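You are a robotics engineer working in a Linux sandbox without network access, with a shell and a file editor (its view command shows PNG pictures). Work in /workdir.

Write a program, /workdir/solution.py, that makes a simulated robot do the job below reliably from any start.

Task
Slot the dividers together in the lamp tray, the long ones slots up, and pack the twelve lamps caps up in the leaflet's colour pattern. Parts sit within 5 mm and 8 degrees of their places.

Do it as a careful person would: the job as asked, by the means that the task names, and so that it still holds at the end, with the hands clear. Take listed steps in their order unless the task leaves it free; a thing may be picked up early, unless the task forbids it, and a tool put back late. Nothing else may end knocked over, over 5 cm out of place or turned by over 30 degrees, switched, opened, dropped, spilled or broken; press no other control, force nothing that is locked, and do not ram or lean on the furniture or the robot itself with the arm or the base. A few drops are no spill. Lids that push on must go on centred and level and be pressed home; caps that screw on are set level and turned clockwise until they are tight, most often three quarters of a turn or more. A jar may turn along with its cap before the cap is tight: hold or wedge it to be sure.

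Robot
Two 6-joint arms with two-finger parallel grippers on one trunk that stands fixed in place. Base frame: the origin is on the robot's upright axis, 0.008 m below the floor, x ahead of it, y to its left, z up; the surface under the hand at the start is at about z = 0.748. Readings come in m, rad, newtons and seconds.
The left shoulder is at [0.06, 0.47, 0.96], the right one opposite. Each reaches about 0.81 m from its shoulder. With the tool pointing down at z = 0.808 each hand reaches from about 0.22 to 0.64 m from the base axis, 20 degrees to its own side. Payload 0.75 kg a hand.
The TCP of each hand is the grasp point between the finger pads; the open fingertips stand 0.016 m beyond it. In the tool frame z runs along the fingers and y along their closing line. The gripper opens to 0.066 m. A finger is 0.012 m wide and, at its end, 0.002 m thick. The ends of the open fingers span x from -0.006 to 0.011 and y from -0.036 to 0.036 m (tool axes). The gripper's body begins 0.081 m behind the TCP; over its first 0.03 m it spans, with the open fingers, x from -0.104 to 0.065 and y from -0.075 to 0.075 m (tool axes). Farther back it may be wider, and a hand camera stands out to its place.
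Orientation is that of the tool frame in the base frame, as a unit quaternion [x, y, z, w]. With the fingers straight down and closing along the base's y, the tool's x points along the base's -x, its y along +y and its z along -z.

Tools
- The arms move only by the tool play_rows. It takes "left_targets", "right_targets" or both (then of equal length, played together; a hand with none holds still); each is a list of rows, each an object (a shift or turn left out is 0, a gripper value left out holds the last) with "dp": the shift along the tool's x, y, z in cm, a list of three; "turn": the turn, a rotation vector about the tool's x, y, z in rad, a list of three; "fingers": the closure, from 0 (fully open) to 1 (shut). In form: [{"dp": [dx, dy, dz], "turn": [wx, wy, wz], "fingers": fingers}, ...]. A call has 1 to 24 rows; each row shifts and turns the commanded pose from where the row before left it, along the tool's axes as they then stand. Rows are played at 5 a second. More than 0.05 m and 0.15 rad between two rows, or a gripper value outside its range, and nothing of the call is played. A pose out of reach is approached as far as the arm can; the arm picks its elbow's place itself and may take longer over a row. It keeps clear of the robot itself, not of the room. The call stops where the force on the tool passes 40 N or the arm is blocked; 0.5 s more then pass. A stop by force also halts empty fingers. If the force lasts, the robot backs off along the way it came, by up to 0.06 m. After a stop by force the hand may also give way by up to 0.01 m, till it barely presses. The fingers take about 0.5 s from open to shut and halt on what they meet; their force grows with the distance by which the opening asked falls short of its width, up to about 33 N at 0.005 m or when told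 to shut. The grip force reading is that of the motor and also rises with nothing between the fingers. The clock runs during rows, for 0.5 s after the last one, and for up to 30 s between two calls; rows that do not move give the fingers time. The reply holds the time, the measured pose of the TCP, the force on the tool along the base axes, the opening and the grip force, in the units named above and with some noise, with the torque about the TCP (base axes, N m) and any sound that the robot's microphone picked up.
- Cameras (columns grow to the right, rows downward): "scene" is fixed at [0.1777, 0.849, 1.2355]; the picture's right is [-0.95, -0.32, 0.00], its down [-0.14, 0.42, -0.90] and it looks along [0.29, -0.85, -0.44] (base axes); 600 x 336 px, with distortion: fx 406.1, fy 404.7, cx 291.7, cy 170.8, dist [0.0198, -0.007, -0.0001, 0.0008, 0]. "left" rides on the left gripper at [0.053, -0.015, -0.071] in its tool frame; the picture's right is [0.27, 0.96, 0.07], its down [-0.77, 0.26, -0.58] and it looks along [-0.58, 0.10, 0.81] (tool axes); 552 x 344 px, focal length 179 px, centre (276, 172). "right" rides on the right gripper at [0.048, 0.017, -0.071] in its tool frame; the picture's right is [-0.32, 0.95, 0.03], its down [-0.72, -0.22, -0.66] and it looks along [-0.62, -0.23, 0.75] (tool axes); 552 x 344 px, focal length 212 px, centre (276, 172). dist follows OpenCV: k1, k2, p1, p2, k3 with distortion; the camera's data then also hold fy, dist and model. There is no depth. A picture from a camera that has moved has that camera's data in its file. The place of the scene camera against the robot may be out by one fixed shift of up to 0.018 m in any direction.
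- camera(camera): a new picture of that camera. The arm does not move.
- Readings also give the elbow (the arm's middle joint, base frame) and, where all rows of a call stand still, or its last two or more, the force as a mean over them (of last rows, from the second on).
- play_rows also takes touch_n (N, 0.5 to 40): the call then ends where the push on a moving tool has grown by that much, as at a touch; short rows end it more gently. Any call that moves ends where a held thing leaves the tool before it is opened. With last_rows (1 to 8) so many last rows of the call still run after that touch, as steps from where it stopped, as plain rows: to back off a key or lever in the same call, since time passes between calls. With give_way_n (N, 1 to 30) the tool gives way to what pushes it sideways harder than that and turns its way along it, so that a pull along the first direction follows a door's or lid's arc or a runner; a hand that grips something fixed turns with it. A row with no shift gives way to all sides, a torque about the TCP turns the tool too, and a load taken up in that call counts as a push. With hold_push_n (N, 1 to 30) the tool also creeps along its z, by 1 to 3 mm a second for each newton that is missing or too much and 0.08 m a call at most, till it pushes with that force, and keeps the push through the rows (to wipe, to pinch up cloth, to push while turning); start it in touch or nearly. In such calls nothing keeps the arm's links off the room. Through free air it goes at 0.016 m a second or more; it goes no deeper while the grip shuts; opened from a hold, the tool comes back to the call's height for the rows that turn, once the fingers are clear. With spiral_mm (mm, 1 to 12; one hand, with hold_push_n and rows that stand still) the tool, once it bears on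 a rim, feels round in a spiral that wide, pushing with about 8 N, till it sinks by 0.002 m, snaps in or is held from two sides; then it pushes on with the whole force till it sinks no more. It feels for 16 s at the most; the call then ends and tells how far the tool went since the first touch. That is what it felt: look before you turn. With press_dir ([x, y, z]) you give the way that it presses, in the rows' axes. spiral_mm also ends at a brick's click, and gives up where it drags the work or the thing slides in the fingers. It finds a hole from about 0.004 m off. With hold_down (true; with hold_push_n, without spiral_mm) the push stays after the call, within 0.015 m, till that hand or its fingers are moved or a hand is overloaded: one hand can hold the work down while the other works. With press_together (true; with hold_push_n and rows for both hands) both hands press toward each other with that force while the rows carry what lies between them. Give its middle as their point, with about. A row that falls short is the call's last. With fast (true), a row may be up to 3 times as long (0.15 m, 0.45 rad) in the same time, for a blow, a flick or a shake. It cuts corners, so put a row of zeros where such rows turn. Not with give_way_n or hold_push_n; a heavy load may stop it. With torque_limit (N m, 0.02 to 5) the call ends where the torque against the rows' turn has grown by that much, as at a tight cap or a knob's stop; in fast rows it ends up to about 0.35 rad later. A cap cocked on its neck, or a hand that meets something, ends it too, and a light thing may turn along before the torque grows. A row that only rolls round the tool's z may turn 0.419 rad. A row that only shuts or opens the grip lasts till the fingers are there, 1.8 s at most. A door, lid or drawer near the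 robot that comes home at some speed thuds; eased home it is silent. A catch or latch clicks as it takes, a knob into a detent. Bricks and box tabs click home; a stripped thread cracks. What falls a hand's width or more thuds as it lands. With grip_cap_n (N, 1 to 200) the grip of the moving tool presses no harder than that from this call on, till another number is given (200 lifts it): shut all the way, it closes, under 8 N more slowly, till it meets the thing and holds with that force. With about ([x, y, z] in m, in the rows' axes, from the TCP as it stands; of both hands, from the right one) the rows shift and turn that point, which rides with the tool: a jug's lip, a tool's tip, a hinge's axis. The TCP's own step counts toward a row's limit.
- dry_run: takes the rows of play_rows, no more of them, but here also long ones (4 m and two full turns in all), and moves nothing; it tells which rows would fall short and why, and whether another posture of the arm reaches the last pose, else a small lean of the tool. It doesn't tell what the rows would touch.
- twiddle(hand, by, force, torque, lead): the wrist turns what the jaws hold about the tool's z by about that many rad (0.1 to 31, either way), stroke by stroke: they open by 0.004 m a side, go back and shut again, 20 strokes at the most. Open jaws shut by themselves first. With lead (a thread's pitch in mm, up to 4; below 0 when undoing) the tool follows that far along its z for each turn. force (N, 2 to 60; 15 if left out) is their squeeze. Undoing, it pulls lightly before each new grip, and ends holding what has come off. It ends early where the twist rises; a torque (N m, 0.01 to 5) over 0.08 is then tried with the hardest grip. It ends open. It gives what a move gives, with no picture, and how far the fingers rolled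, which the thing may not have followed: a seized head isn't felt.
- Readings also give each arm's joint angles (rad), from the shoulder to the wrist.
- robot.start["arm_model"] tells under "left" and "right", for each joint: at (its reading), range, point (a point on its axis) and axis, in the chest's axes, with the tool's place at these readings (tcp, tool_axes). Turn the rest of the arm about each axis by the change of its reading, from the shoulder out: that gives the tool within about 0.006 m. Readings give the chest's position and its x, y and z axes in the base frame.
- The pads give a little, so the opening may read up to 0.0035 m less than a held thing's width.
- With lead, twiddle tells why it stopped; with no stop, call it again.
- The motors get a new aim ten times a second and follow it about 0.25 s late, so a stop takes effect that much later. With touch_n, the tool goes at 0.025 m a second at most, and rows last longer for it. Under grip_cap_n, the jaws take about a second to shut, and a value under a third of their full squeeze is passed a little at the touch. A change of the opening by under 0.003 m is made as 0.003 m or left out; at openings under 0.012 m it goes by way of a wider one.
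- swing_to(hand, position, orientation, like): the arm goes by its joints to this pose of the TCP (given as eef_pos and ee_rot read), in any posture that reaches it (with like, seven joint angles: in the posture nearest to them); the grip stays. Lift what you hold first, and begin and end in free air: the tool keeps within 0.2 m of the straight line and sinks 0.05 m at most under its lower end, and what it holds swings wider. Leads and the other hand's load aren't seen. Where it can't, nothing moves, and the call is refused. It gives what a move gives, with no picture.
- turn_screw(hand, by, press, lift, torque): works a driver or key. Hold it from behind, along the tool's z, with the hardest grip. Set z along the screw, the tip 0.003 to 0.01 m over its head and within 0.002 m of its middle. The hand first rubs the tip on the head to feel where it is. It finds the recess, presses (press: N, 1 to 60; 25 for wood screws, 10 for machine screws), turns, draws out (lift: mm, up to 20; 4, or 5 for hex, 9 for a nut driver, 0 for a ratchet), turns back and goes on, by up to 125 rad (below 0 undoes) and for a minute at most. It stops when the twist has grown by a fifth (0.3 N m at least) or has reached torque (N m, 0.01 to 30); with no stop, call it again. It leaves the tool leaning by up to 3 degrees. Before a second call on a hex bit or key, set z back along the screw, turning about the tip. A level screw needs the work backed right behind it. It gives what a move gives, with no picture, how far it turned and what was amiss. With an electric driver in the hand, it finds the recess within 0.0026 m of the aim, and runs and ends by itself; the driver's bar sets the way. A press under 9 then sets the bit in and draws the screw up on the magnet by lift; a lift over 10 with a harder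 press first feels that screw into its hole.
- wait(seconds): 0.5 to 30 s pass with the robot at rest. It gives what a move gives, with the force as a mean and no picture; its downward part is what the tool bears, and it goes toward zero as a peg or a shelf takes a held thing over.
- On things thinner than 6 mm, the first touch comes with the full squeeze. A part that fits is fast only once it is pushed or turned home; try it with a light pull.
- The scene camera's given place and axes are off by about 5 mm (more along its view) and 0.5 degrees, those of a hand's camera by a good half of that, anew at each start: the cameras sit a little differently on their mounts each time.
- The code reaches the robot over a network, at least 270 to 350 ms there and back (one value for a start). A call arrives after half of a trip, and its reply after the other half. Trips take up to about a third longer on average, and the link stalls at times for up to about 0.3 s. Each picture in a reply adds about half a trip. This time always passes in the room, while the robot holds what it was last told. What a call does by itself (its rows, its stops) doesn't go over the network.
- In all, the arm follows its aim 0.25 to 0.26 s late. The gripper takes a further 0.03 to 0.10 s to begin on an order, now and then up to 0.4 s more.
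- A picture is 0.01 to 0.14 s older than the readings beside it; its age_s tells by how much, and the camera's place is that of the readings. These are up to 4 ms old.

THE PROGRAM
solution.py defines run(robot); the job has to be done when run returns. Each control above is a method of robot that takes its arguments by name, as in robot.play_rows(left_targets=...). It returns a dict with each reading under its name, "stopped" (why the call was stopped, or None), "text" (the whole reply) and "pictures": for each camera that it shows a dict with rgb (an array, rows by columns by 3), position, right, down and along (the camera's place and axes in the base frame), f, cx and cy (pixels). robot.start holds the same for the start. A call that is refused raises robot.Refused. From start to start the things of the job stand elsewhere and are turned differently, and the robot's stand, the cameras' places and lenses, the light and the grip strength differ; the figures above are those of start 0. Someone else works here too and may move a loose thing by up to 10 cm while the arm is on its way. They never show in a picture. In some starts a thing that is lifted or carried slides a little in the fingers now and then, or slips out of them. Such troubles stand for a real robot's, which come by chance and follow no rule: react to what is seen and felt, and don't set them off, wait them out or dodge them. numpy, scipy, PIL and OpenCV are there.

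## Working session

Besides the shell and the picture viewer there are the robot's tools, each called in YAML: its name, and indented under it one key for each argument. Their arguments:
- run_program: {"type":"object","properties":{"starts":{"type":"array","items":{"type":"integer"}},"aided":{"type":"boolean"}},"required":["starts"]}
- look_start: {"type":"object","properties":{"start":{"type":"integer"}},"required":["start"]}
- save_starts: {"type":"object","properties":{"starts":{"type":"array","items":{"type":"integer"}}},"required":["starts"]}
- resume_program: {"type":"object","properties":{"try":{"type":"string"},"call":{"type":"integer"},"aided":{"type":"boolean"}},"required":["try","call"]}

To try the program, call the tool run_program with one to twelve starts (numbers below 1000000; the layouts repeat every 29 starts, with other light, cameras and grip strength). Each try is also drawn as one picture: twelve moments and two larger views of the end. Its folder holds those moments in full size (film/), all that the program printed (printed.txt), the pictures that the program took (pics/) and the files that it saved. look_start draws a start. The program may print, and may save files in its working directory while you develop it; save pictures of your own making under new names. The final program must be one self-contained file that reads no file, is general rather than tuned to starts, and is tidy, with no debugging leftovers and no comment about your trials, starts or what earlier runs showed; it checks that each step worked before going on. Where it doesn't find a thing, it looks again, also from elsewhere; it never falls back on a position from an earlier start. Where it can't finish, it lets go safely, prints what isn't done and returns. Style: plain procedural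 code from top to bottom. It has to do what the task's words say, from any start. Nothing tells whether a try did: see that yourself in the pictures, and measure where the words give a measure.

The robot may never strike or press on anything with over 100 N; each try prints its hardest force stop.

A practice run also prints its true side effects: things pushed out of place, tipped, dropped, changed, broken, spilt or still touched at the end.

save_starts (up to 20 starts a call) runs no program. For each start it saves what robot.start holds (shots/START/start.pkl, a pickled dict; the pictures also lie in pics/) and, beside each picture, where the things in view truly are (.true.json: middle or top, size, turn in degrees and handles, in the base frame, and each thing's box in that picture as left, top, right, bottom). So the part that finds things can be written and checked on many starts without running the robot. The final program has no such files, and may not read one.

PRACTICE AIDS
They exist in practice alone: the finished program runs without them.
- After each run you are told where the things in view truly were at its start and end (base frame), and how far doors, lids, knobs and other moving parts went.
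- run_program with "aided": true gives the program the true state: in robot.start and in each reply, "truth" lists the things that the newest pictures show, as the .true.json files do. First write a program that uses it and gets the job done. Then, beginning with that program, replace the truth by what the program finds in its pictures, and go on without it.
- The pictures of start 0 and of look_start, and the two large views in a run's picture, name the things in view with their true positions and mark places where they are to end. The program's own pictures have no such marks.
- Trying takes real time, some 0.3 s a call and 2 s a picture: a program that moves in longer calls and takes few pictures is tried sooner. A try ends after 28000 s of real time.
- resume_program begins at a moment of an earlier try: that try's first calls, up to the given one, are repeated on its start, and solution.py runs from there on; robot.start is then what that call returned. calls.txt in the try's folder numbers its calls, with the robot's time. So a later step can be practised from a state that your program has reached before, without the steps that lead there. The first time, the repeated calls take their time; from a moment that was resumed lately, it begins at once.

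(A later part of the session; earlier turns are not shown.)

```bash
cd /workdir/dev; cat src/55_motion.py src/60_find.py src/65_leaflet.py
```

```text
# ---------------------------------------------------------------- moving the arms

LEVERS = np.array([0.7, 0.7, 0.45, 0.27, 0.27, 0.27])  # about how far a radian of each joint counts


class Setback(Exception):
    """A step didn't go as planned."""


def note(job, reply):
    job.reading = reply
    for hand in HANDS:
        job.read[hand] = read_pose(job, hand)


def aim_pose(job, hand, joints):
    return shifted(arm_frames(joints)[-1], job.shoulder[hand])


def exact_joints(job, hand):
    """The joint readings, freed of their noise by the steadier reading of the tool's position."""
    joints = read_joints(job, hand)
    frames = arm_frames(joints)
    tcp = frames[-1][:3, 3]
    slopes = [np.cross(frame[:3, axis], tcp - frame[:3, 3]) for frame, axis in zip(frames, (2, 1, 1, 2, 1, 2))]
    return joints + (job.read[hand][:3, 3] - job.shoulder[hand] - tcp) @ np.linalg.pinv(slopes)


def play(job, hand, rows, **options):
    for first in range(0, len(rows), 24):
        note(job, job.robot.play_rows(**{hand + "_targets": rows[first:first + 24]}, **options))
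        if job.reading["stopped"] or "out of reach" in job.reading["text"]:
            job.aim[hand] = exact_joints(job, hand)
            job.adrift.add(hand)
            raise Setback(f"the {hand} arm stopped: {job.reading['stopped'] or 'out of reach'}")


def rows_between(start, end):
    step = step_between(start, end)
    count = int(max(norm(step[:3]) / 0.049, norm(step[3:]) / 0.148)) + 1
    turn = step[3:] / count
    return [{"dp": (100 * step[:3] / count @ rigid(turn=k * turn)[:3, :3]).tolist(), "turn": turn.tolist()}
            for k in range(count)]


def lead_scale(joints):
    """The shoulder's friction grows with the arm's reach."""
    return np.r_[1, max(norm(arm_frames(joints)[4][:2, 3]), 0.2), np.ones(4)]


def follow(job, hand, path, rest=0, opening=None, free=True):
    """Moves through these motor angles. The aim runs ahead of each joint by as much as friction holds it back.

    In free air, the lag that is left at the end of the move refines that figure.
    """
    at, ways, each = exact_joints(job, hand), np.full(6, -1), np.arange(6)
    rows = []
    for joints in path:
        moving = np.abs(joints - at) > 0.0005 / LEVERS
        ways, at = np.where(moving, joints > at, ways), np.where(moving, joints, at)
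        aim = np.clip(joints + job.lead[hand][ways, each] * lead_scale(joints), JOINT_LOW - 0.08, JOINT_HIGH + 0.02)
        aim = np.where(moving, aim, job.aim[hand])
        rows += rows_between(aim_pose(job, hand, job.aim[hand]), aim_pose(job, hand, aim))
        job.aim[hand] = aim
    if opening is not None:
        rows[0]["fingers"] = 1 - opening / FULL_OPENING
    play(job, hand, rows + [{}] * rest)
    if free:
        lag = (job.aim[hand] - exact_joints(job, hand)) / lead_scale(at)
        for way, joint in zip(ways[ways >= 0], each[ways >= 0]):
            job.lead[hand][way, joint] += 0.25 * np.clip(lag[joint] - job.lead[hand][way, joint], -0.015, 0.015)


def path_through(job, hand, poses, stride):
    """Motor angles from where the arm is through these poses, about a stride apart."""
    corners = np.array([exact_joints(job, hand)] + [motor_joints(job, hand, pose) for pose in poses])
    corners[1:] = np.clip(corners[1:], JOINT_LOW, JOINT_HIGH)
    fine = np.vstack([np.linspace(a, b, 2 + int(norm((b - a) * LEVERS) / 0.05)) for a, b in zip(corners, corners[1:])])
    tools = [arm_frames(joints)[-1] for joints in fine]
    steps = np.array([step_between(a, b) for a, b in zip(tools, tools[1:])])
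    walked = np.r_[0, np.cumsum(np.maximum(norm(steps[:, :3]), 0.28 * norm(steps[:, 3:])) + 1e-9)]
    stops = np.linspace(0, walked[-1], 2 + int(walked[-1] / stride))[1:]
    return np.column_stack([np.interp(stops, walked, column) for column in fine.T])


def regain_aim(job, hand):
    """After a stop the commanded pose isn't known exactly. A swing to where the arm stands sets it anew."""
    joints = np.clip(exact_joints(job, hand), JOINT_LOW, JOINT_HIGH)
    pose = aim_pose(job, hand, joints)
    try:
        note(job, job.robot.swing_to(hand=hand, position=pose[:3, 3].tolist(),
                                     orientation=Rotation.from_matrix(pose[:3, :3]).as_quat().tolist(),
                                     like=job.reading[hand + "_joint angles"]))
    except job.robot.Refused:
        return
    job.aim[hand], job.lead[hand] = joints, LEAD.copy()
    job.adrift.discard(hand)


def is_near(pose, other, distance):
    step = step_between(pose, other)
    return norm(step[:3]) + 0.08 * norm(step[3:]) < distance


def hovering(job, hand, tool):
    """The pose over this one in which the hand and its load are above the standing lamps."""
    return column_over(job, hand, tool, lift_needed(job, tool, moving_points(job, hand)))[-1]


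def travel(job, hand, goal, opening=None):
    """Takes the tool up, over everything that stands on the table, and down to a pose."""
    if is_near(tool_pose(job, hand), goal, 15 * MM) and (
            opening is None or abs(job.reading[hand + "_opening"] - opening) < 3 * MM):
        return
    points = moving_points(job, hand)
    if hand in job.adrift and lift_needed(job, tool_pose(job, hand), points) < 0:
        regain_aim(job, hand)
    room = room_of(job, [held_by(job, hand)]) + arm_solids(job, OTHER[hand])
    best = -np.inf, None
    for extra, stretch in ((0, STRETCH), (0.03, STRETCH), (0.02, 0.5), (0.07, 0.55), (0.05, 0.42)):
        up, down = (column_over(job, hand, end, lift_needed(job, end, points) + extra)
                    for end in (tool_pose(job, hand), goal))
        tops = [up[-1], drawn_in(job, hand, up[-1], stretch), drawn_in(job, hand, down[-1], stretch), down[-1]]
        corners = [np.clip(motor_joints(job, hand, top), JOINT_LOW, JOINT_HIGH) for top in tops]
        across = [true_frames(job, hand, joints)[-1] for a, b in zip(corners, corners[1:])
                  for joints in np.linspace(a, b, 1 + int(norm((b - a) * LEVERS) / 0.02))]
        margin = clearance(room, swept(across, points))
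        if margin > best[0] + MM:
            best = margin, up[1:] + tops[1:3] + down[::-1]
        if margin > 20 * MM:
            break
    follow(job, hand, path_through(job, hand, best[1], 0.036), 2, opening)


def slide_to(job, hand, goal, stride=12 * MM, free=True):
    """Takes the tool straight to a pose nearby."""
    start = tool_pose(job, hand)
    step = step_between(start, goal)
    shares = np.linspace(0, 1, 2 + int(norm(step[:3]) / (10 * MM)))[1:]
    line = [drawn_in(job, hand, nudged(start, share * step), STRETCH + 1.5 * MM) for share in shares]
    follow(job, hand, path_through(job, hand, line, stride), 1, free=free)


def settle(job, hand, goal, points, level, upward):
    """Corrects the tool's pose until these points of it are this near to where the goal has them."""
    for tries in range(8):
        error = apply(tool_pose(job, hand), points) - apply(goal, points)
        height = error[:, 2].mean()
        miss = max(norm(error[:, :2]).max() / level, abs(height) / upward)
        if miss < 1 + 0.12 * tries:
            return
        slide_to(job, hand, shifted(goal, np.clip(height, -upward / 3, upward / 3) * Z))
    raise Setback(f"the {hand} hand doesn't get to its place")


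def rise(job, hand):
    """Lifts the hand and what it holds above the standing lamps."""
    tool = tool_pose(job, hand)
    lift = lift_needed(job, tool, moving_points(job, hand))
    if lift > 10 * MM:
        follow(job, hand, path_through(job, hand, column_over(job, hand, tool, lift)[1:], 16 * MM), 1)


def set_fingers(job, hand, opening):
    play(job, hand, [{"fingers": 1 - opening / FULL_OPENING}, {}])


def upright_tool(hand, position, turn=0.0):
    return rigid(position, SIDE[hand] * turn * Z) @ rigid(turn=np.pi * Y)


def park(job, hand):
    """Takes a hand out of the other's way."""
    goal = upright_tool(hand, [0.33, SIDE[hand] * 0.46, job.state[TABLE] + 0.27], -0.5)
    if not is_near(tool_pose(job, hand), goal, 0.06):
        travel(job, hand, goal)
# ---------------------------------------------------------------- finding things in a picture

AREA = np.array([[0.1, -0.78], [0.88, 0.78]])  # the part of the table that is searched


def from_above(view, image, height, cell):
    """An image of the view laid onto a level, rows along x and columns along y, and where it is valid."""
    xs, ys = (np.arange(low, high, cell) for low, high in AREA.T)
    points = np.stack(np.broadcast_arrays(xs[:, None], ys, height), axis=-1)
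    pixels, depths = project(view, points)
    steep = norm(points - view.pose[:3, 3]) < 2.2 * (view.pose[2, 3] - height)
    valid = in_picture(view, pixels, depths) & (values_at(view.fingers, pixels, 1) == 0) & steep
    return values_at(image, pixels), np.float32(valid)


def peaks(scores, size, least, most):
    """The indices of the highest local maxima."""
    found = np.argwhere((scores == ndimage.maximum_filter(scores, size, mode="wrap")) & (scores > least))
    return found[np.argsort(-scores[tuple(found.T)])][:most]


def unexplained(job, view, kinds, part=slice(None)):
    """A mask that leaves out the known things of these kinds and the leaflet."""
    mask = np.ones(view.grey.shape, np.uint8)
    shapes = [surface_points(job, thing.kind, pose_of(job, thing))[part] for thing in present(job, *kinds)]
    for points in shapes + ([leaflet_points(job, job.leaflet, LEAFLET_GRID)] if job.leaflet is not None else []):
        pixels, depths = project(view, points)
        if (depths > 0.03).sum() > 2:
            cv2.fillConvexPoly(mask, cv2.convexHull(np.int32(pixels[depths > 0.03])), 0)
    return np.float32(cv2.erode(mask, np.ones((5, 5))))


def colour_spots(job, view):
    """Lamp-sized patches of colour that no known lamp accounts for: colour and pixel."""
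    height, cell = job.state[TABLE] + 30 * MM, 4 * MM
    tints, valid = from_above(view, view.colours * unexplained(job, view, ["lamp"])[..., None], height, cell)
    spots = []
    for colour, tint in zip(COLOURS, tints.transpose(2, 0, 1) * valid):
        scores = cv2.GaussianBlur(tint, (0, 0), 3.5) - cv2.GaussianBlur(tint, (0, 0), 14)
        spots += [(scores[tuple(index)], colour, project(view, np.r_[AREA[0] + cell * index, height])[0])
                  for index in peaks(scores, 7, 0.15, 8)]
    return [spot[1:] for spot in sorted(spots, key=lambda spot: -spot[0])]


def lamp_likeness(job, view, colour, middles, axes):
    """A quick score for lamps with their bodies at these points: coloured there, not around it, and a pale neck."""
    across = unit(np.cross(axes, middles - view.pose[:3, 3]))
    along = unit(np.cross(middles - view.pose[:3, 3], across))
    slope = np.abs((axes * unit(middles - view.pose[:3, 3])).sum(1))[:, None]

    def pixels(*places):
        offsets = [up * axes + side * across + end * slope * along for up, side, end in places]
        return project(view, middles[:, None] + MM * job.state[SCALE] * np.stack(offsets, axis=1))[0]

    tint = np.ascontiguousarray(view.colours[..., COLOURS.index(colour)])
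    pale = np.clip(view.grey / 90 - 0.5, 0, 1) * (1 - view.colours.max(2))
    body = pixels(*product((-20, 0, 20), (-18, 18), (0,)), (-24, 0, -17))
    around = pixels(*product((-20, 0, 20), (-28, 28), (0,)), (-34, 0, -24), (50, 0, 0), (65, 0, 0))
    neck = pixels((34, -14, 0), (34, 14, 0), (40, -11, -6), (40, 11, -6), (40, 0, -12))
    return values_at(tint, body).mean(1) - 0.7 * values_at(tint, around).mean(1) + 0.4 * values_at(pale, neck).mean(1)


def lamp_trials(job, view, lamp, pixel):
    """Trials of a lamp at a spot of colour: standing, and then lying or leaning."""
    scale, table, number = job.state[SCALE], job.state[TABLE], 1500
    in_tray = not job.tray.lost and over_tray(job, on_level(view, pixel, table + 55 * MM))
    for standing in (True, False) if job.pattern else (True,):
        axes = np.tile(Z, (number, 1))
        heights = np.full((number, 1), (29 * MM + in_tray * TRAY_INSIDE[2]) * scale)
        if not standing:
            raised = job.random.random((number, 1)) < (0.9 if in_tray else 0.25)
            axes = unit(job.random.normal(size=(number, 3)) * np.where(raised, 1, [1, 1, 0]))
            heights = (LAMP_RADIUS + raised * job.random.uniform(0, 0.075, (number, 1))) * scale
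        middles = on_level(view, pixel, table + heights) + job.random.normal(size=(number, 3)) * [0.012, 0.012, 0]
        scores = lamp_likeness(job, view, lamp.colour, middles, axes)
        for best in np.argsort(-scores)[:1 if standing else 4]:
            if scores[best] > (0.3 if in_tray else 0.55):
                pose = rigid(middles[best] - 29 * MM * scale * axes[best],
                             unit(np.cross(Z, axes[best])) * np.arccos(axes[best, 2]))
                spread = sliding(0, 0) if standing else adjoint(rigid(29 * MM * Z)) @ sliding(0.01, 0, 0.01, 0.25)
                yield trial(job, view, lamp, pose, "tray" if in_tray else "table", spread, sighted=True)


def rim_guesses(job, view, kind, mask):
    """Poses of the tray or of a standing divider whose top edges lie on thin bright lines."""
    scale, cell, angles = job.state[SCALE], 2.5 * MM, np.arange(0, 180, 3)
    foot = job.state[TABLE] + (0 if kind == "tray" else 4 * MM)
    height = foot + scale * (TRAY[2] if kind == "tray" else DIVIDER_HEIGHT)
    image, valid = from_above(view, np.dstack([np.log(view.grey + 10), mask]), height, cell)
    image[..., 1] = cv2.erode(valid, np.ones((5, 5))) * (image[..., 1] > 0.5)
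    rows, columns = valid.shape
    side = int(np.hypot(rows, columns))
    scores = []
    for angle in angles:
        turn = cv2.getRotationMatrix2D((columns / 2, rows / 2), 90 - int(angle), 1)
        turn[:, 2] += (side - columns) / 2, (side - rows) / 2
        light, usable = cv2.split(cv2.blur(cv2.warpAffine(image, turn, (side, side)), (5, 1)))
        steps = [np.clip((light - np.roll(light, shift, 0)) / 0.25, -1, 1) for shift in (-2, 2)]
        ridge = np.maximum(np.minimum(*steps), 0) * usable
        if kind == "tray":
            half, width = np.int32(np.round((TRAY[:2] - 3 * MM) * scale / cell))
            ends = [np.clip((light - np.roll(light, shift, 1)) / 0.25, -1, 1) for shift in (-4, 4)]
            sides = cv2.dilate(cv2.blur(sum(steps) * usable, (2 * half - 9, 1)), np.ones((7, 1)))
            ends = cv2.dilate(cv2.blur(sum(ends) * usable, (1, 2 * width - 9)), np.ones((1, 9)))
            score = sum(np.roll(sides, a * width, 0) + np.roll(ends, a * half, 1) for a in (-1, 1)) / 8
            score = cv2.blur(score, (5, 5))
        else:
            half = round(HALF_LENGTH[kind] * scale / cell)
            ridge = cv2.GaussianBlur(cv2.dilate(ridge, np.ones((3, 1))), (1, 3), 0)
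            beyond = cv2.blur(ridge, (9, 1))
            score = cv2.blur(ridge, (2 * half + 1, 1)) - 0.3 * sum(np.roll(beyond, a * (half + 7), 1) for a in (-1, 1))
        scores.append(cv2.warpAffine(score, turn, (columns, rows), flags=cv2.WARP_INVERSE_MAP | cv2.INTER_LINEAR))
    return [rigid(np.r_[AREA[0] + cell * index[1:], foot], np.radians(angles[index[0]]) * Z)
            for index in peaks(np.array(scores), (7, 13, 13), 0.4 if kind == "tray" else 0.5, 8)]


def shows_whole(job, view, kind, pose):
    """Whether enough of a cardboard part's top shows to tell its length."""
    top = SURFACES[kind][SURFACES[kind][:, 2] == SURFACES[kind][:, 2].max()] * [1.25 if kind == "short" else 1, 1, 1.05]
    shown = unhidden(job, view, apply(pose, top * job.state[SCALE]))
    return shown.mean() > 0.45 and (kind == "tray" or shown[[0, -1]].all())


def missing(job, *kinds):
    return [thing for thing in job.things if thing.lost and (not kinds or thing.kind in kinds)]


def discover(job, view):
    """Seeks the lost things in a view: where they last were, and then anywhere."""
    for thing in missing(job):
        if thing.sightings > 2:
            rate(job, view, thing)
            taken = any(norm(middle_of(job, other) - middle_of(job, thing)) < 0.02 for other in present(job, thing.kind))
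            if thing.shown >= PLAIN and thing.support >= 0.7 and not taken:
                thing.lost, thing.misses = False, 0
    for colour, pixel in colour_spots(job, view) if missing(job, "lamp") else ():
        lamps = [lamp for lamp in missing(job, "lamp") if lamp.colour == colour or not job.pattern]
        if lamps and values_at(unexplained(job, view, ["lamp"], slice(96)), pixel[None])[0] > 0.5:
            lamp = max(lamps, key=lambda lamp: (lamp.colour == colour, -lamp.sightings))
            lamp.colour = colour
            adopt(job, view, lamp_trials(job, view, lamp, pixel), 0.75)
    for kind in BOXES:
        if missing(job, kind) and (kind == "tray" or not job.tray.lost):
            spread = sliding(0, 0.05) if kind == "tray" else sliding(0, 0.03, 3 * MM, 0.02)
            for pose in rim_guesses(job, view, kind, unexplained(job, view, ["tray"])):
                clear = all(np.abs(apply(inverse(pose), pose_of(job, other)[:3, 3])[:2] / [0.1, 0.02]).max() > 1
                            for other in present(job, "long", "short") if other.carrier == "table")
                if missing(job, kind) and clear and shows_whole(job, view, kind, pose):
                    adopt(job, view, [trial(job, view, missing(job, kind)[0], pose, "table", spread, True)], 0.72)
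# ---------------------------------------------------------------- the leaflet

SLANT = np.radians(60)
# Places on the leaflet: to the right of its middle and up from its foot, in widths.
LEAFLET_GRID = np.array(list(product(np.linspace(-0.5, 0.5, 9), np.linspace(0, 0.707, 7))))
LEAFLET_RIM = np.array([[side / 2, up, side, 0] for side in (-1, 1) for up in np.linspace(0.02, 0.45, 16)]
                       + [[right, 0, 0, -1] for right in np.linspace(-0.48, 0.48, 32)])  # place, outward
DRAWN_LAMPS = np.vstack([[0.354, 0.155] + 0.0515 * cell + rings([[0.018, 0]], 16)[:, :2] for cell in CELLS])


def leaflet_points(job, leaflets, places):
    """Where these places lie for one or many leaflets, each given as x, y, yaw and width."""
    x, y, yaw, width = np.moveaxis(leaflets[..., None], -2, 0)
    right, up = width * places[:, 0], width * places[:, 1]
    back = up * np.cos(SLANT)
    return np.stack([x + back * np.cos(yaw) + right * np.sin(yaw), y + back * np.sin(yaw) - right * np.cos(yaw),
                     job.state[TABLE] + up * np.sin(SLANT)], axis=-1)


def rim_contrast(job, views, leaflets, gap):
    """For each leaflet and place on its rim, how much brighter the views are inside than outside."""
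    places = np.vstack([LEAFLET_RIM[:, :2] + side * gap * LEAFLET_RIM[:, 2:] for side in (-1, 1)])
    points = leaflet_points(job, leaflets, places)
    total, count = 0, 0
    for view in views:
        pixels, depths = project(view, points)
        shown = np.logical_and(*np.hsplit(in_picture(view, pixels, depths) & (values_at(view.fingers, pixels) == 0), 2))
        total, count = total + shown * np.subtract(*np.hsplit(values_at(view.grey, pixels), 2)), count + shown
    return total / np.maximum(count, 1)


def fit_leaflet(job, views):
    """The slanting white board that best explains the views, or None unless its foot and both sides show."""
    leaflets = job.random.uniform([0.55, -0.45, -0.6, 0.36], [0.85, 0.45, 0.6, 0.5], (8000, 4))
    for gap in 0.05 * 0.85 ** np.arange(14):
        contrast = rim_contrast(job, views, leaflets, gap)
        order = np.argsort(-contrast.sum(1))[:30]
        best, contrast = leaflets[order[0]], contrast[order[0]]
        leaflets = np.repeat(leaflets[order], 40, axis=0)
        leaflets[1:] += job.random.standard_t(2, leaflets[1:].shape) * gap * [0.15, 0.3, 0.8, 0.4]
    return best if contrast.reshape(4, -1).mean(1).min() > 15 and 0.3 < best[3] < 0.56 else None


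def read_pattern(job, view):
    """The colours in the leaflet's drawing of the tray from above, cell by cell, or None where they aren't plain."""
    if not unhidden(job, view, leaflet_points(job, job.leaflet, DRAWN_LAMPS) + 10 * MM * Z).all():
        return None
    readings = []
    for shift in product(np.linspace(-0.018, 0.018, 13), repeat=2):
        pixels = project(view, leaflet_points(job, job.leaflet, DRAWN_LAMPS + shift))[0]
        red, green, blue = np.log(values_at(view.rgb, pixels).reshape(len(CELLS), -1, 3).mean(1).clip(5)).T
        readings.append(np.array([red - green, blue - (red + green) / 2]))
    pattern = np.full(len(CELLS), "yellow")
    for colour, tints in zip(("red", "blue"), max(readings, key=lambda reading: reading.var(1).sum())):
        ranked = np.sort(tints)
        count = sum(lamp.colour == colour for lamp in present(job, "lamp"))
        if not 0 < count < len(CELLS) or ranked[-count] - ranked[-count - 1] < 0.2 * np.ptp(ranked):
            return None
        pattern[tints >= ranked[-count]] = colour
    return pattern.tolist() if sorted(pattern) == sorted(lamp.colour for lamp in present(job, "lamp")) else None
```

```bash
cd /workdir/dev; cat src/70_plan.py src/80_look.py
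```

```text
# ---------------------------------------------------------------- choosing the next move

AMPLE, SCANT = 9 * MM, 2 * MM  # a margin that needs no bettering, and the least that will do
TURNS = {kind: [rigid(turn=2 * np.pi * k / ways * Z) for k in range(ways)]
         for kind, ways in (("lamp", 24), ("long", 2), ("short", 2))}
WIDE = {"lamp": 48 * MM, "long": 28 * MM, "short": 28 * MM}  # openings for taking hold
AJAR = {"lamp": 38 * MM, "long": 14 * MM, "short": 14 * MM}  # openings for letting go


def grip_at(point, tilt):
    """The tool's pose on a thing that it holds from above at a point, closing along y and leaning about y."""
    return rigid(point, (np.pi + np.radians(tilt)) * Y) @ rigid(-PAD)


def grips_on(job, kind):
    """The grips on a lamp's cap or a divider's top edge, the best first."""
    scale = job.state[SCALE]
    if kind == "lamp":
        return [grip_at(88 * MM * scale * Z, tilt) for tilt in sorted(range(-72, 73, 8), key=abs)]
    places = {"long": (20, 32, 68, 84), "short": (0, 10, 44, 56, 66)}[kind]
    choices = product({side * x for x in places for side in (-1, 1)}, range(-60, 61, 10))
    return [grip_at([x * MM * scale, 0, DIVIDER_HEIGHT * scale - 8 * MM], tilt)
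            for x, tilt in sorted(choices, key=lambda choice: abs(choice[0]) / 2 + abs(choice[1]))]


def seats_of(job):
    """The places in the tray, in the order of the steps."""
    places = [("long", None, 0, y, 0) for y in (-0.5, 0.5)] + [("short", None, x, 0, np.pi / 2) for x in (-1, 0, 1)]
    places += [("lamp", colour, x, y, 0) for colour, (x, y) in zip(job.pattern, CELLS)]
    tray, scale = pose_of(job, job.tray), job.state[SCALE]
    return [SimpleNamespace(kind=kind, colour=colour,
                            pose=tray @ rigid(scale * np.r_[x * PITCH, y * PITCH, TRAY_INSIDE[2]], yaw * Z))
            for kind, colour, x, y, yaw in places]


def misfit(job, thing, pose):
    """How far a thing is from a pose: sideways, upward, and in angle."""
    change = inverse(pose) @ pose_of(job, thing)
    level = change[2, 2] if thing.kind == "lamp" else min(change[2, 2], abs(change[0, 0]))
    return norm(change[:2, 3]), change[2, 3], np.arccos(np.clip(level, -1, 1))


def occupant(job, seat):
    """The thing that sits as it should in this seat, if any."""
    return next((thing for thing in present(job, seat.kind) if thing.colour == seat.colour and thing.carrier == "tray"
                 and (np.abs(misfit(job, thing, seat.pose)) < (4.5 * MM, 3 * MM, 0.11)).all()), None)


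def empty_seats(job):
    return [seat for seat in seats_of(job) if occupant(job, seat) is None]


def loose_things(job, *kinds):
    seated = [occupant(job, seat) for seat in seats_of(job)]
    return [thing for thing in present(job, *kinds) if not any(thing is other for other in seated)]


def over_tray(job, point):
    return (np.abs(apply(inverse(pose_of(job, job.tray)), point)[:2]) < TRAY[:2] * job.state[SCALE]).all()


def entry_lift(job, pose):
    """From how high a thing at this pose is lowered straight, or how high it is lifted straight."""
    return DIVIDER_HEIGHT * job.state[SCALE] + 8 * MM if over_tray(job, pose[:3, 3]) else 30 * MM


def strain(job, hand, tool):
    """How awkward a pose is for the arm."""
    joints = motor_joints(job, hand, tool)
    return (20 * max(norm(wrist_of(job, hand, tool)) - 0.54, 0) + 0.5 * abs(joints[3]) + 0.15 * abs(joints[5])
            + 4 * max(0.3 - joint_margin(np.r_[0, 0, 1, joints[3:]]), 0))


def hold_sweep(job, hand, kind, pose, tool, opening):
    """The points that hand and thing pass on their way up from a hold, leaving out the thing's straight part."""
    load = surface_points(job, kind, inverse(tool) @ pose)
    column = column_over(job, hand, tool, lift_needed(job, tool, load))
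    aside = [above for above in column if norm(above[:2, 3] - tool[:2, 3]) > MM]
    return np.vstack([swept(column, hand_points(opening))] + [apply(above, load) for above in aside])


def best_hold(job, hand, kind, pose, grip, room, opening):
    """The tool pose for a grip on a thing at this pose, and its margin of clearance and reach."""
    entry = entry_lift(job, pose) * Z
    choices = []
    for turn in TURNS[kind]:
        tool = pose @ turn @ grip
        wrist = wrist_of(job, hand, tool)
        reserve = STRETCH - max(norm(wrist), norm(wrist + entry))
        if (reserve > 0 and tool[2, 2] < 0 and reaches(job, hand, tool) and reaches(job, hand, shifted(tool, entry))
                and sum(who == hand and is_near(tool, failure, 25 * MM) for who, failure in job.failed) < 2):
            choices.append((strain(job, hand, tool), reserve / 2, tool))
    best = -np.inf, None
    for _, reserve, tool in sorted(choices, key=lambda choice: choice[0]):
        if reserve > best[0] and best[0] < AMPLE:
            margin = min(reserve, AMPLE, clearance(room, hold_sweep(job, hand, kind, pose, tool, opening)))
            best = max(best, (margin, tool), key=lambda hold: hold[0])
    return best


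def access(job, kind, pose, room, opening):
    """The margin with which any hand gets at a thing in this pose."""
    best = -np.inf
    for grip, hand in product(grips_on(job, kind), HANDS):
        best = max(best, best_hold(job, hand, kind, pose, grip, room, opening)[0])
        if best >= AMPLE:
            break
    return best


def new_move(margin, hand, take, put, goal, swap=None):
    return SimpleNamespace(margin=margin, hand=hand, take=take, put=put, goal=goal, swap=swap, thing=None,
                           last_hand=OTHER[hand] if swap else hand)


def plan_carry(job, kind, start, goal, room):
    """The best way for one hand to take a thing from start to goal, or None."""
    best = None
    for grip, hand in product(grips_on(job, kind), HANDS):
        least = best.margin + 0.5 * MM if best else SCANT
        if least > AMPLE:
            break
        if all(any(norm(wrist_of(job, hand, pose @ turn @ grip)) < STRETCH for turn in TURNS[kind])
               for pose in (start, goal)):
            margin, put = best_hold(job, hand, kind, goal, grip, room, AJAR[kind])
            if margin >= least:
                taking, take = best_hold(job, hand, kind, start, grip, room, WIDE[kind])
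                if taking >= least:
                    best = new_move(min(margin, taking), hand, take, put, goal)
    return best


def swap_pose(job, holds):
    """Where in the air two hands can both have these grips on a thing, or None."""
    best = np.inf, None
    for x, yaw, pitch in product((0.3, 0.38), np.radians(range(0, 360, 30)), (0, -0.4, 0.4)):
        pose = rigid([x, 0, job.state[TABLE] + 0.2], yaw * Z) @ rigid(turn=pitch * Y)
        tools = [(hand, pose @ grip @ rigid(-back * Z)) for back in (0, 0.06) for hand, grip in holds.items()]
        if all(norm(wrist_of(job, hand, tool)) < STRETCH - 0.015 and reaches(job, hand, tool) for hand, tool in tools):
            wrists = {hand: apply(tool, -WRIST_TO_TCP * Z) for hand, tool in tools}
            cost = sum(strain(job, hand, tool) for hand, tool in tools) + 2 * abs(pitch)
            if wrists["left"][1] - wrists["right"][1] > 0.15 and cost < best[0]:
                best = cost, pose
    return best[1]


def all_holds(job, hand, kind, pose, room, opening):
    """The rank, margin and tool pose of each grip with which a hand gets at a thing in this pose."""
    holds = [best_hold(job, hand, kind, pose, grip, room, opening) for grip in grips_on(job, kind)]
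    return [(rank, margin, tool) for rank, (margin, tool) in enumerate(holds) if margin >= SCANT]


def plan_swap(job, thing, goal, room):
    """A way to take a divider to a goal by passing it from hand to hand, or None."""
    kind, start, held = thing.kind, pose_of(job, thing), thing.carrier in HANDS
    pairs = []
    for hand in [thing.carrier] if held else HANDS:
        takes = [(0, AMPLE, tool_pose(job, hand))] if held else all_holds(job, hand, kind, start, room, WIDE[kind])
        puts = all_holds(job, OTHER[hand], kind, goal, room, AJAR[kind]) if takes else []
        pairs += [(-min(take[1], put[1]), take[0] + 2 * put[0], hand, take[2], put[2])
                  for take, put in product(takes, puts)]
    for (shortfall, _, hand, take, put), turn in product(sorted(pairs, key=lambda pair: pair[:2]), TURNS[kind]):
        first, second = inverse(start) @ take, turn @ inverse(goal) @ put
        if norm(apply(first, -0.12 * Z) - apply(second, -0.12 * Z)) > 0.14 and clearance(
                [hand_solid(first, WIDE[kind])], apply(second, hand_points(WIDE[kind]))) > 20 * MM:
            pose = swap_pose(job, {hand: first, OTHER[hand]: second})
            if pose is not None:
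                return new_move(-shortfall, hand, take, put, goal, (pose, second))
    return None


def plan_move(job, thing, goal, room):
    """The best way to take a thing to a goal from where it is, be that in a hand, or None."""
    if thing.carrier in HANDS:
        margin, put = best_hold(job, thing.carrier, thing.kind, goal, inverse(thing.local), room, AJAR[thing.kind])
        move = new_move(margin, thing.carrier, None, put, goal) if margin > 0 else None
    else:
        move = plan_carry(job, thing.kind, pose_of(job, thing), goal, room)
    if thing.kind != "lamp" and (move is None or move.margin < AMPLE / 2 and move.take is not None):
        move = max(filter(None, (move, plan_swap(job, thing, goal, room))), key=lambda way: way.margin, default=None)
    if move:
        move.thing = thing
    return move


def remoteness(job, pose, pick=min):
    return pick(norm(pose[:2, 3] - shoulder_pose(job, hand)[:2, 3]) for hand in HANDS)


def free_spots(job, room):
    """Places on the table with room for a lamp, first those that both hands reach best."""
    grid = TABLE_GRID[[cv2.pointPolygonTest(job.ground, tuple(point / MM), True) > 0 for point in TABLE_GRID]]
    points = np.insert(grid, 2, job.state[TABLE] + 20 * MM, axis=1)
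    gaps = np.min([distances(obstacle, points) for obstacle in room[1:]], axis=0) - LAMP_RADIUS * job.state[SCALE]
    poses = [(rigid(point - 20 * MM * Z), gap) for point, gap in zip(points, gaps)
             if gap > 18 * MM and not over_tray(job, point)]
    spots = []
    for pose, _ in sorted(poses, key=lambda spot: remoteness(job, spot[0], max) - 2 * min(spot[1], 35 * MM)):
        if all(norm(pose[:3, 3] - spot[:3, 3]) > 0.04 for spot in spots):
            spots.append(pose)
    return spots[:40]


def plan_aside(job, lamp, fits, depth=2):
    """A move of a lamp to a free spot that fits, or of another lamp that is in the way of that."""
    start, room = pose_of(job, lamp), room_of(job, [lamp])
    spots = (spot for spot in free_spots(job, room) if
             (norm(spot[:3, 3] - start[:3, 3]) > 0.03 or start[2, 2] < 0.9) and fits(spot))
    if access(job, "lamp", start, room, WIDE["lamp"]) >= SCANT:
        return next(filter(None, (plan_move(job, lamp, spot, room) for spot in spots)), None)
    return next(filter(None, (plan_clearing(job, lamp, spot, depth) for spot in islice(spots, 3))), None)


def plan_clearing(job, thing, goal, depth=3):
    """A move of a lamp that stands in the way of taking this thing to a goal."""
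    lamps = [lamp for lamp in loose_things(job, "lamp") if lamp is not thing]
    wish = plan_move(job, thing, goal, room_of(job, lamps + [thing])) if depth else None
    if wish is None:
        return None
    way = np.vstack([hold_sweep(job, wish.hand, thing.kind, pose_of(job, thing), wish.take, WIDE[thing.kind]),
                     hold_sweep(job, wish.last_hand, thing.kind, goal, wish.put, AJAR[thing.kind])])

    def is_clear(pose):
        return clearance([part_solid(job, "lamp", pose)], way) >= wish.margin

    lamps.sort(key=lambda lamp: remoteness(job, pose_of(job, lamp)))
    return next(filter(None, (plan_aside(job, lamp, is_clear, depth - 1) for lamp in lamps
                              if not is_clear(pose_of(job, lamp)))), None)


def plan_lamp(job, cells):
    """The next move toward filling these cells. No cell is filled that would shut off another cell or a lamp."""
    lamps = sorted(loose_things(job, "lamp"), key=lambda lamp: -remoteness(job, pose_of(job, lamp)))
    bare = room_of(job, lamps)
    targets = [(cell, cell.pose, AJAR["lamp"]) for cell in cells]
    targets += [(lamp, pose_of(job, lamp), WIDE["lamp"]) for lamp in lamps]
    ghosts = [part_solid(job, "lamp", cell.pose, cell) for cell in cells]
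    at_risk = [(target, pose, opening, access(job, "lamp", pose, bare, opening)) for target, pose, opening in targets
               if access(job, "lamp", pose, bare + [ghost for ghost in ghosts if ghost.owner is not target],
                         opening) < 0.7 * AMPLE]
    options = []
    for ghost in sorted(ghosts, key=lambda ghost: -remoteness(job, ghost.owner.pose)):
        cell = ghost.owner
        shut = [target for target, pose, opening, margin in at_risk if target is not cell and margin >= SCANT
                and access(job, "lamp", pose, bare + [ghost], opening) < max(0.7 * margin, SCANT)]
        options.append((cell, shut))
        for lamp in lamps:
            if lamp.colour == cell.colour and all(target is lamp for target in shut):
                move = plan_move(job, lamp, cell.pose, room_of(job, [lamp]))
                if move:
                    return move
    for lamp in lamps:
        if any(target is lamp for _, shut in options for target in shut):
            move = plan_aside(job, lamp, lambda spot: access(job, "lamp", spot, bare + ghosts, WIDE["lamp"]) >= AMPLE)
            if move:
                return move
    for (cell, shut), lamp in product(sorted(options, key=lambda option: len(option[1])), lamps):
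        if lamp.colour == cell.colour:
            move = (shut and plan_move(job, lamp, cell.pose, room_of(job, [lamp])) or plan_clearing(job, lamp, cell.pose)
                    or plan_aside(job, lamp, lambda spot: plan_carry(job, "lamp", spot, cell.pose, bare)))
            if move:
                return move
    return None


def plan_divider(job, seats):
    """The next move toward seating a divider: the most remote seat first, with the divider that goes best."""
    dividers = sorted(loose_things(job, seats[0].kind), key=lambda thing: remoteness(job, pose_of(job, thing)))
    seats = sorted(seats, key=lambda seat: -remoteness(job, seat.pose))
    for seat, divider in product(seats, dividers):
        move = plan_move(job, divider, seat.pose, room_of(job, [divider]))
        if move:
            return move
    return next(filter(None, (plan_clearing(job, divider, seat.pose) for seat, divider in product(seats, dividers))),
                None)


def plan_held(job, thing):
    """A way to set a held thing down where it was meant to go, or else aside."""
    room = room_of(job, [thing])
    if thing.kind == "lamp":
        goals = free_spots(job, room)
    else:
        goals = [seat.pose for seat in empty_seats(job) + job.racks if seat.kind == thing.kind]
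    others = [pose_of(job, other)[:3, 3] for other in present(job, thing.kind) if other is not thing]
    return next(filter(None, (plan_move(job, thing, goal, room) for goal in [pose_of(job, job.target)] + goals
                              if all(norm(goal[:3, 3] - other) > 0.025 for other in others))), None)


def plan_next(job):
    held = held_by(job, "left") or held_by(job, "right")
    if held:
        return plan_held(job, held)
    empty = empty_seats(job)
    empty = [seat for seat in empty if seat.kind == empty[0].kind]
    return (plan_lamp if empty[0].kind == "lamp" else plan_divider)(job, empty)
# ---------------------------------------------------------------- looking around

SIGHT = 0.25  # the angle between the tool's z and the middle of what the camera sees past the fingertips
SURVEY = (  # for the left hand: the point looked at, heading, angle from straight down, distance
    (0.44, 0.02, -0.6, 0.4, 0.42), (0.34, 0.28, 0.0, 0.2, 0.42), (0.56, 0.44, 0.2, 0.45, 0.42),
    (0.60, 0.12, -0.2, 0.65, 0.45), (0.46, 0.16, -1.3, 0.5, 0.38), (0.36, 0.38, -2.2, 0.3, 0.34))


def look(job, hand):
    view = new_view(job, hand, job.robot.camera(camera=hand)["pictures"][hand])
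    if track(job, view):
        discover(job, view)
    return view


def viewing_pose(job, hand, point, heading, slant, distance):
    tool = rigid(turn=heading * Z) @ rigid(turn=(np.pi + SIGHT - slant) * Y)
    sight = apply(tool, np.array([-np.sin(SIGHT), 0, np.cos(SIGHT)]))
    return shifted(tool, point - distance * sight - apply(tool, job.mount[hand][:3, 3]))


def bearing(job, hand, point):
    return np.arctan2(*(point - job.shoulder[hand])[1::-1])


def look_at(job, hand, point, heading, slant, distance):
    """Looks at a point from about this direction and distance. None where the hand has no room for that."""
    load, points = held_by(job, hand), moving_points(job, hand)
    room = room_of(job, [load]) + arm_solids(job, OTHER[hand])
    changes = product((0, -0.4, 0.4, -0.8, 0.8), (0, 0.15, 0.3, 0.45, 0.6, -0.15, -0.3), (0, 0.05, 0.1, -0.05))
    for turn, lean, back in sorted(changes, key=lambda change: norm(np.multiply(change, (1, 1.5, 6)))):
        pose = viewing_pose(job, hand, point, heading + turn, slant + lean, distance + back)
        if (norm(wrist_of(job, hand, pose)) < STRETCH - 0.015 and reaches(job, hand, pose)
                and lift_needed(job, pose, points) < 0 and (job.leaflet is not None or pose[0, 3] < 0.56)
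                and clearance(room, apply(pose, points)) >= ROOMY):
            travel(job, hand, pose, None if load else FULL_OPENING)
            return look(job, hand)
    return None


def inspect(job, point, hand=None, swerve=0.0, slant=0.25, distance=0.3):
    """Looks at a point from above, with the nearer hand unless one is named."""
    hand = hand or HANDS[int(point[1] < 0)]
    park(job, OTHER[hand])
    return look_at(job, hand, point, bearing(job, hand, point) + swerve, slant, distance)


def search(job):
    """Looks from ever new places until each thing has been seen twice: around where it was, and anywhere."""
    for tries in range(30):
        doubtful = [thing for thing in job.things if thing.lost or thing.sightings < 2]
        if not doubtful:
            return
        thing = doubtful[tries % len(doubtful)]
        place = job.random.uniform([0.22, -0.62], [0.72, 0.62])
        if (thing.sightings or not thing.lost) and (tries < 4 or tries % 3 == 0):
            place = middle_of(job, thing)[:2] + thing.lost * min(0.03 * tries, 0.1) * job.random.normal(size=2)
        inspect(job, np.r_[place, job.state[TABLE] + 0.04], swerve=job.random.uniform(-0.9, 0.9), distance=0.36)
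    job.searches += 1


def study_leaflet(job):
    """Finds the leaflet and reads its pattern until two pictures agree."""
    views, readings = [], []
    for tries in range(12):
        if job.leaflet is None:
            point = np.array([0.68, (-1) ** (tries + 1) * (0.12, 0.3, 0.02)[tries // 2 % 3], job.state[TABLE]])
            views += filter(None, [inspect(job, point, swerve=0.3 * np.sign(point[1]), slant=0.75, distance=0.48)])
            job.leaflet = fit_leaflet(job, views) if len(views) > 1 else None
            continue
        x, y, yaw, width = job.leaflet
        board = rigid([x, y, job.state[TABLE]], yaw * Z) @ rigid(turn=(np.pi / 2 - SLANT) * Y)
        job.fixtures = [solid(width * np.array([[[0, -0.5, 0], [0.3, 0.5, 0.707]]]), board)]
        drawing = leaflet_points(job, job.leaflet, DRAWN_LAMPS).mean(0)
        view = inspect(job, drawing, swerve=job.random.uniform(-0.3, 0.3), slant=job.random.uniform(0.5, 0.8))
        pattern = view and read_pattern(job, view)
        if pattern and pattern in readings:
            return pattern
        readings.append(pattern)
    job.leaflet, job.fixtures = None, []
    raise Setback("the leaflet's pattern couldn't be read")


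def survey(job):
    """Finds the things, the racks under the dividers and the pattern, and learns the errors of both arms."""
    for hand in HANDS:
        park(job, OTHER[hand])
        for x, y, heading, slant, distance in SURVEY:
            look_at(job, hand, np.array([x, SIDE[hand] * y, job.state[TABLE]]), SIDE[hand] * heading, slant, distance)
    search(job)
    if missing(job):
        raise Setback("not found: " + ", ".join(thing.kind for thing in missing(job)))
    job.pattern = study_leaflet(job)
    if job.tray.local[0, 1] < 0:
        rest_on(job, job.tray, "table", sliding(0.5 * MM, 0.005), pose_of(job, job.tray) @ rigid(turn=np.pi * Z))
    for divider in present(job, "long", "short"):
        corner = np.array([0.7 * HALF_LENGTH[divider.kind], 26 * MM, 20 * MM]) * job.state[SCALE]
        job.racks.append(SimpleNamespace(kind=divider.kind, pose=pose_of(job, divider)))
        job.fixtures.append(solid(np.array([[-corner, corner]]), pose_of(job, divider)))
    points = np.vstack([surface_points(job, thing.kind, pose_of(job, thing)) for thing in present(job, *BOXES)]
                       + [middle_of(job, lamp) for lamp in present(job, "lamp")])
    job.ground = cv2.convexHull(np.float32(points[:, :2] / MM))
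```

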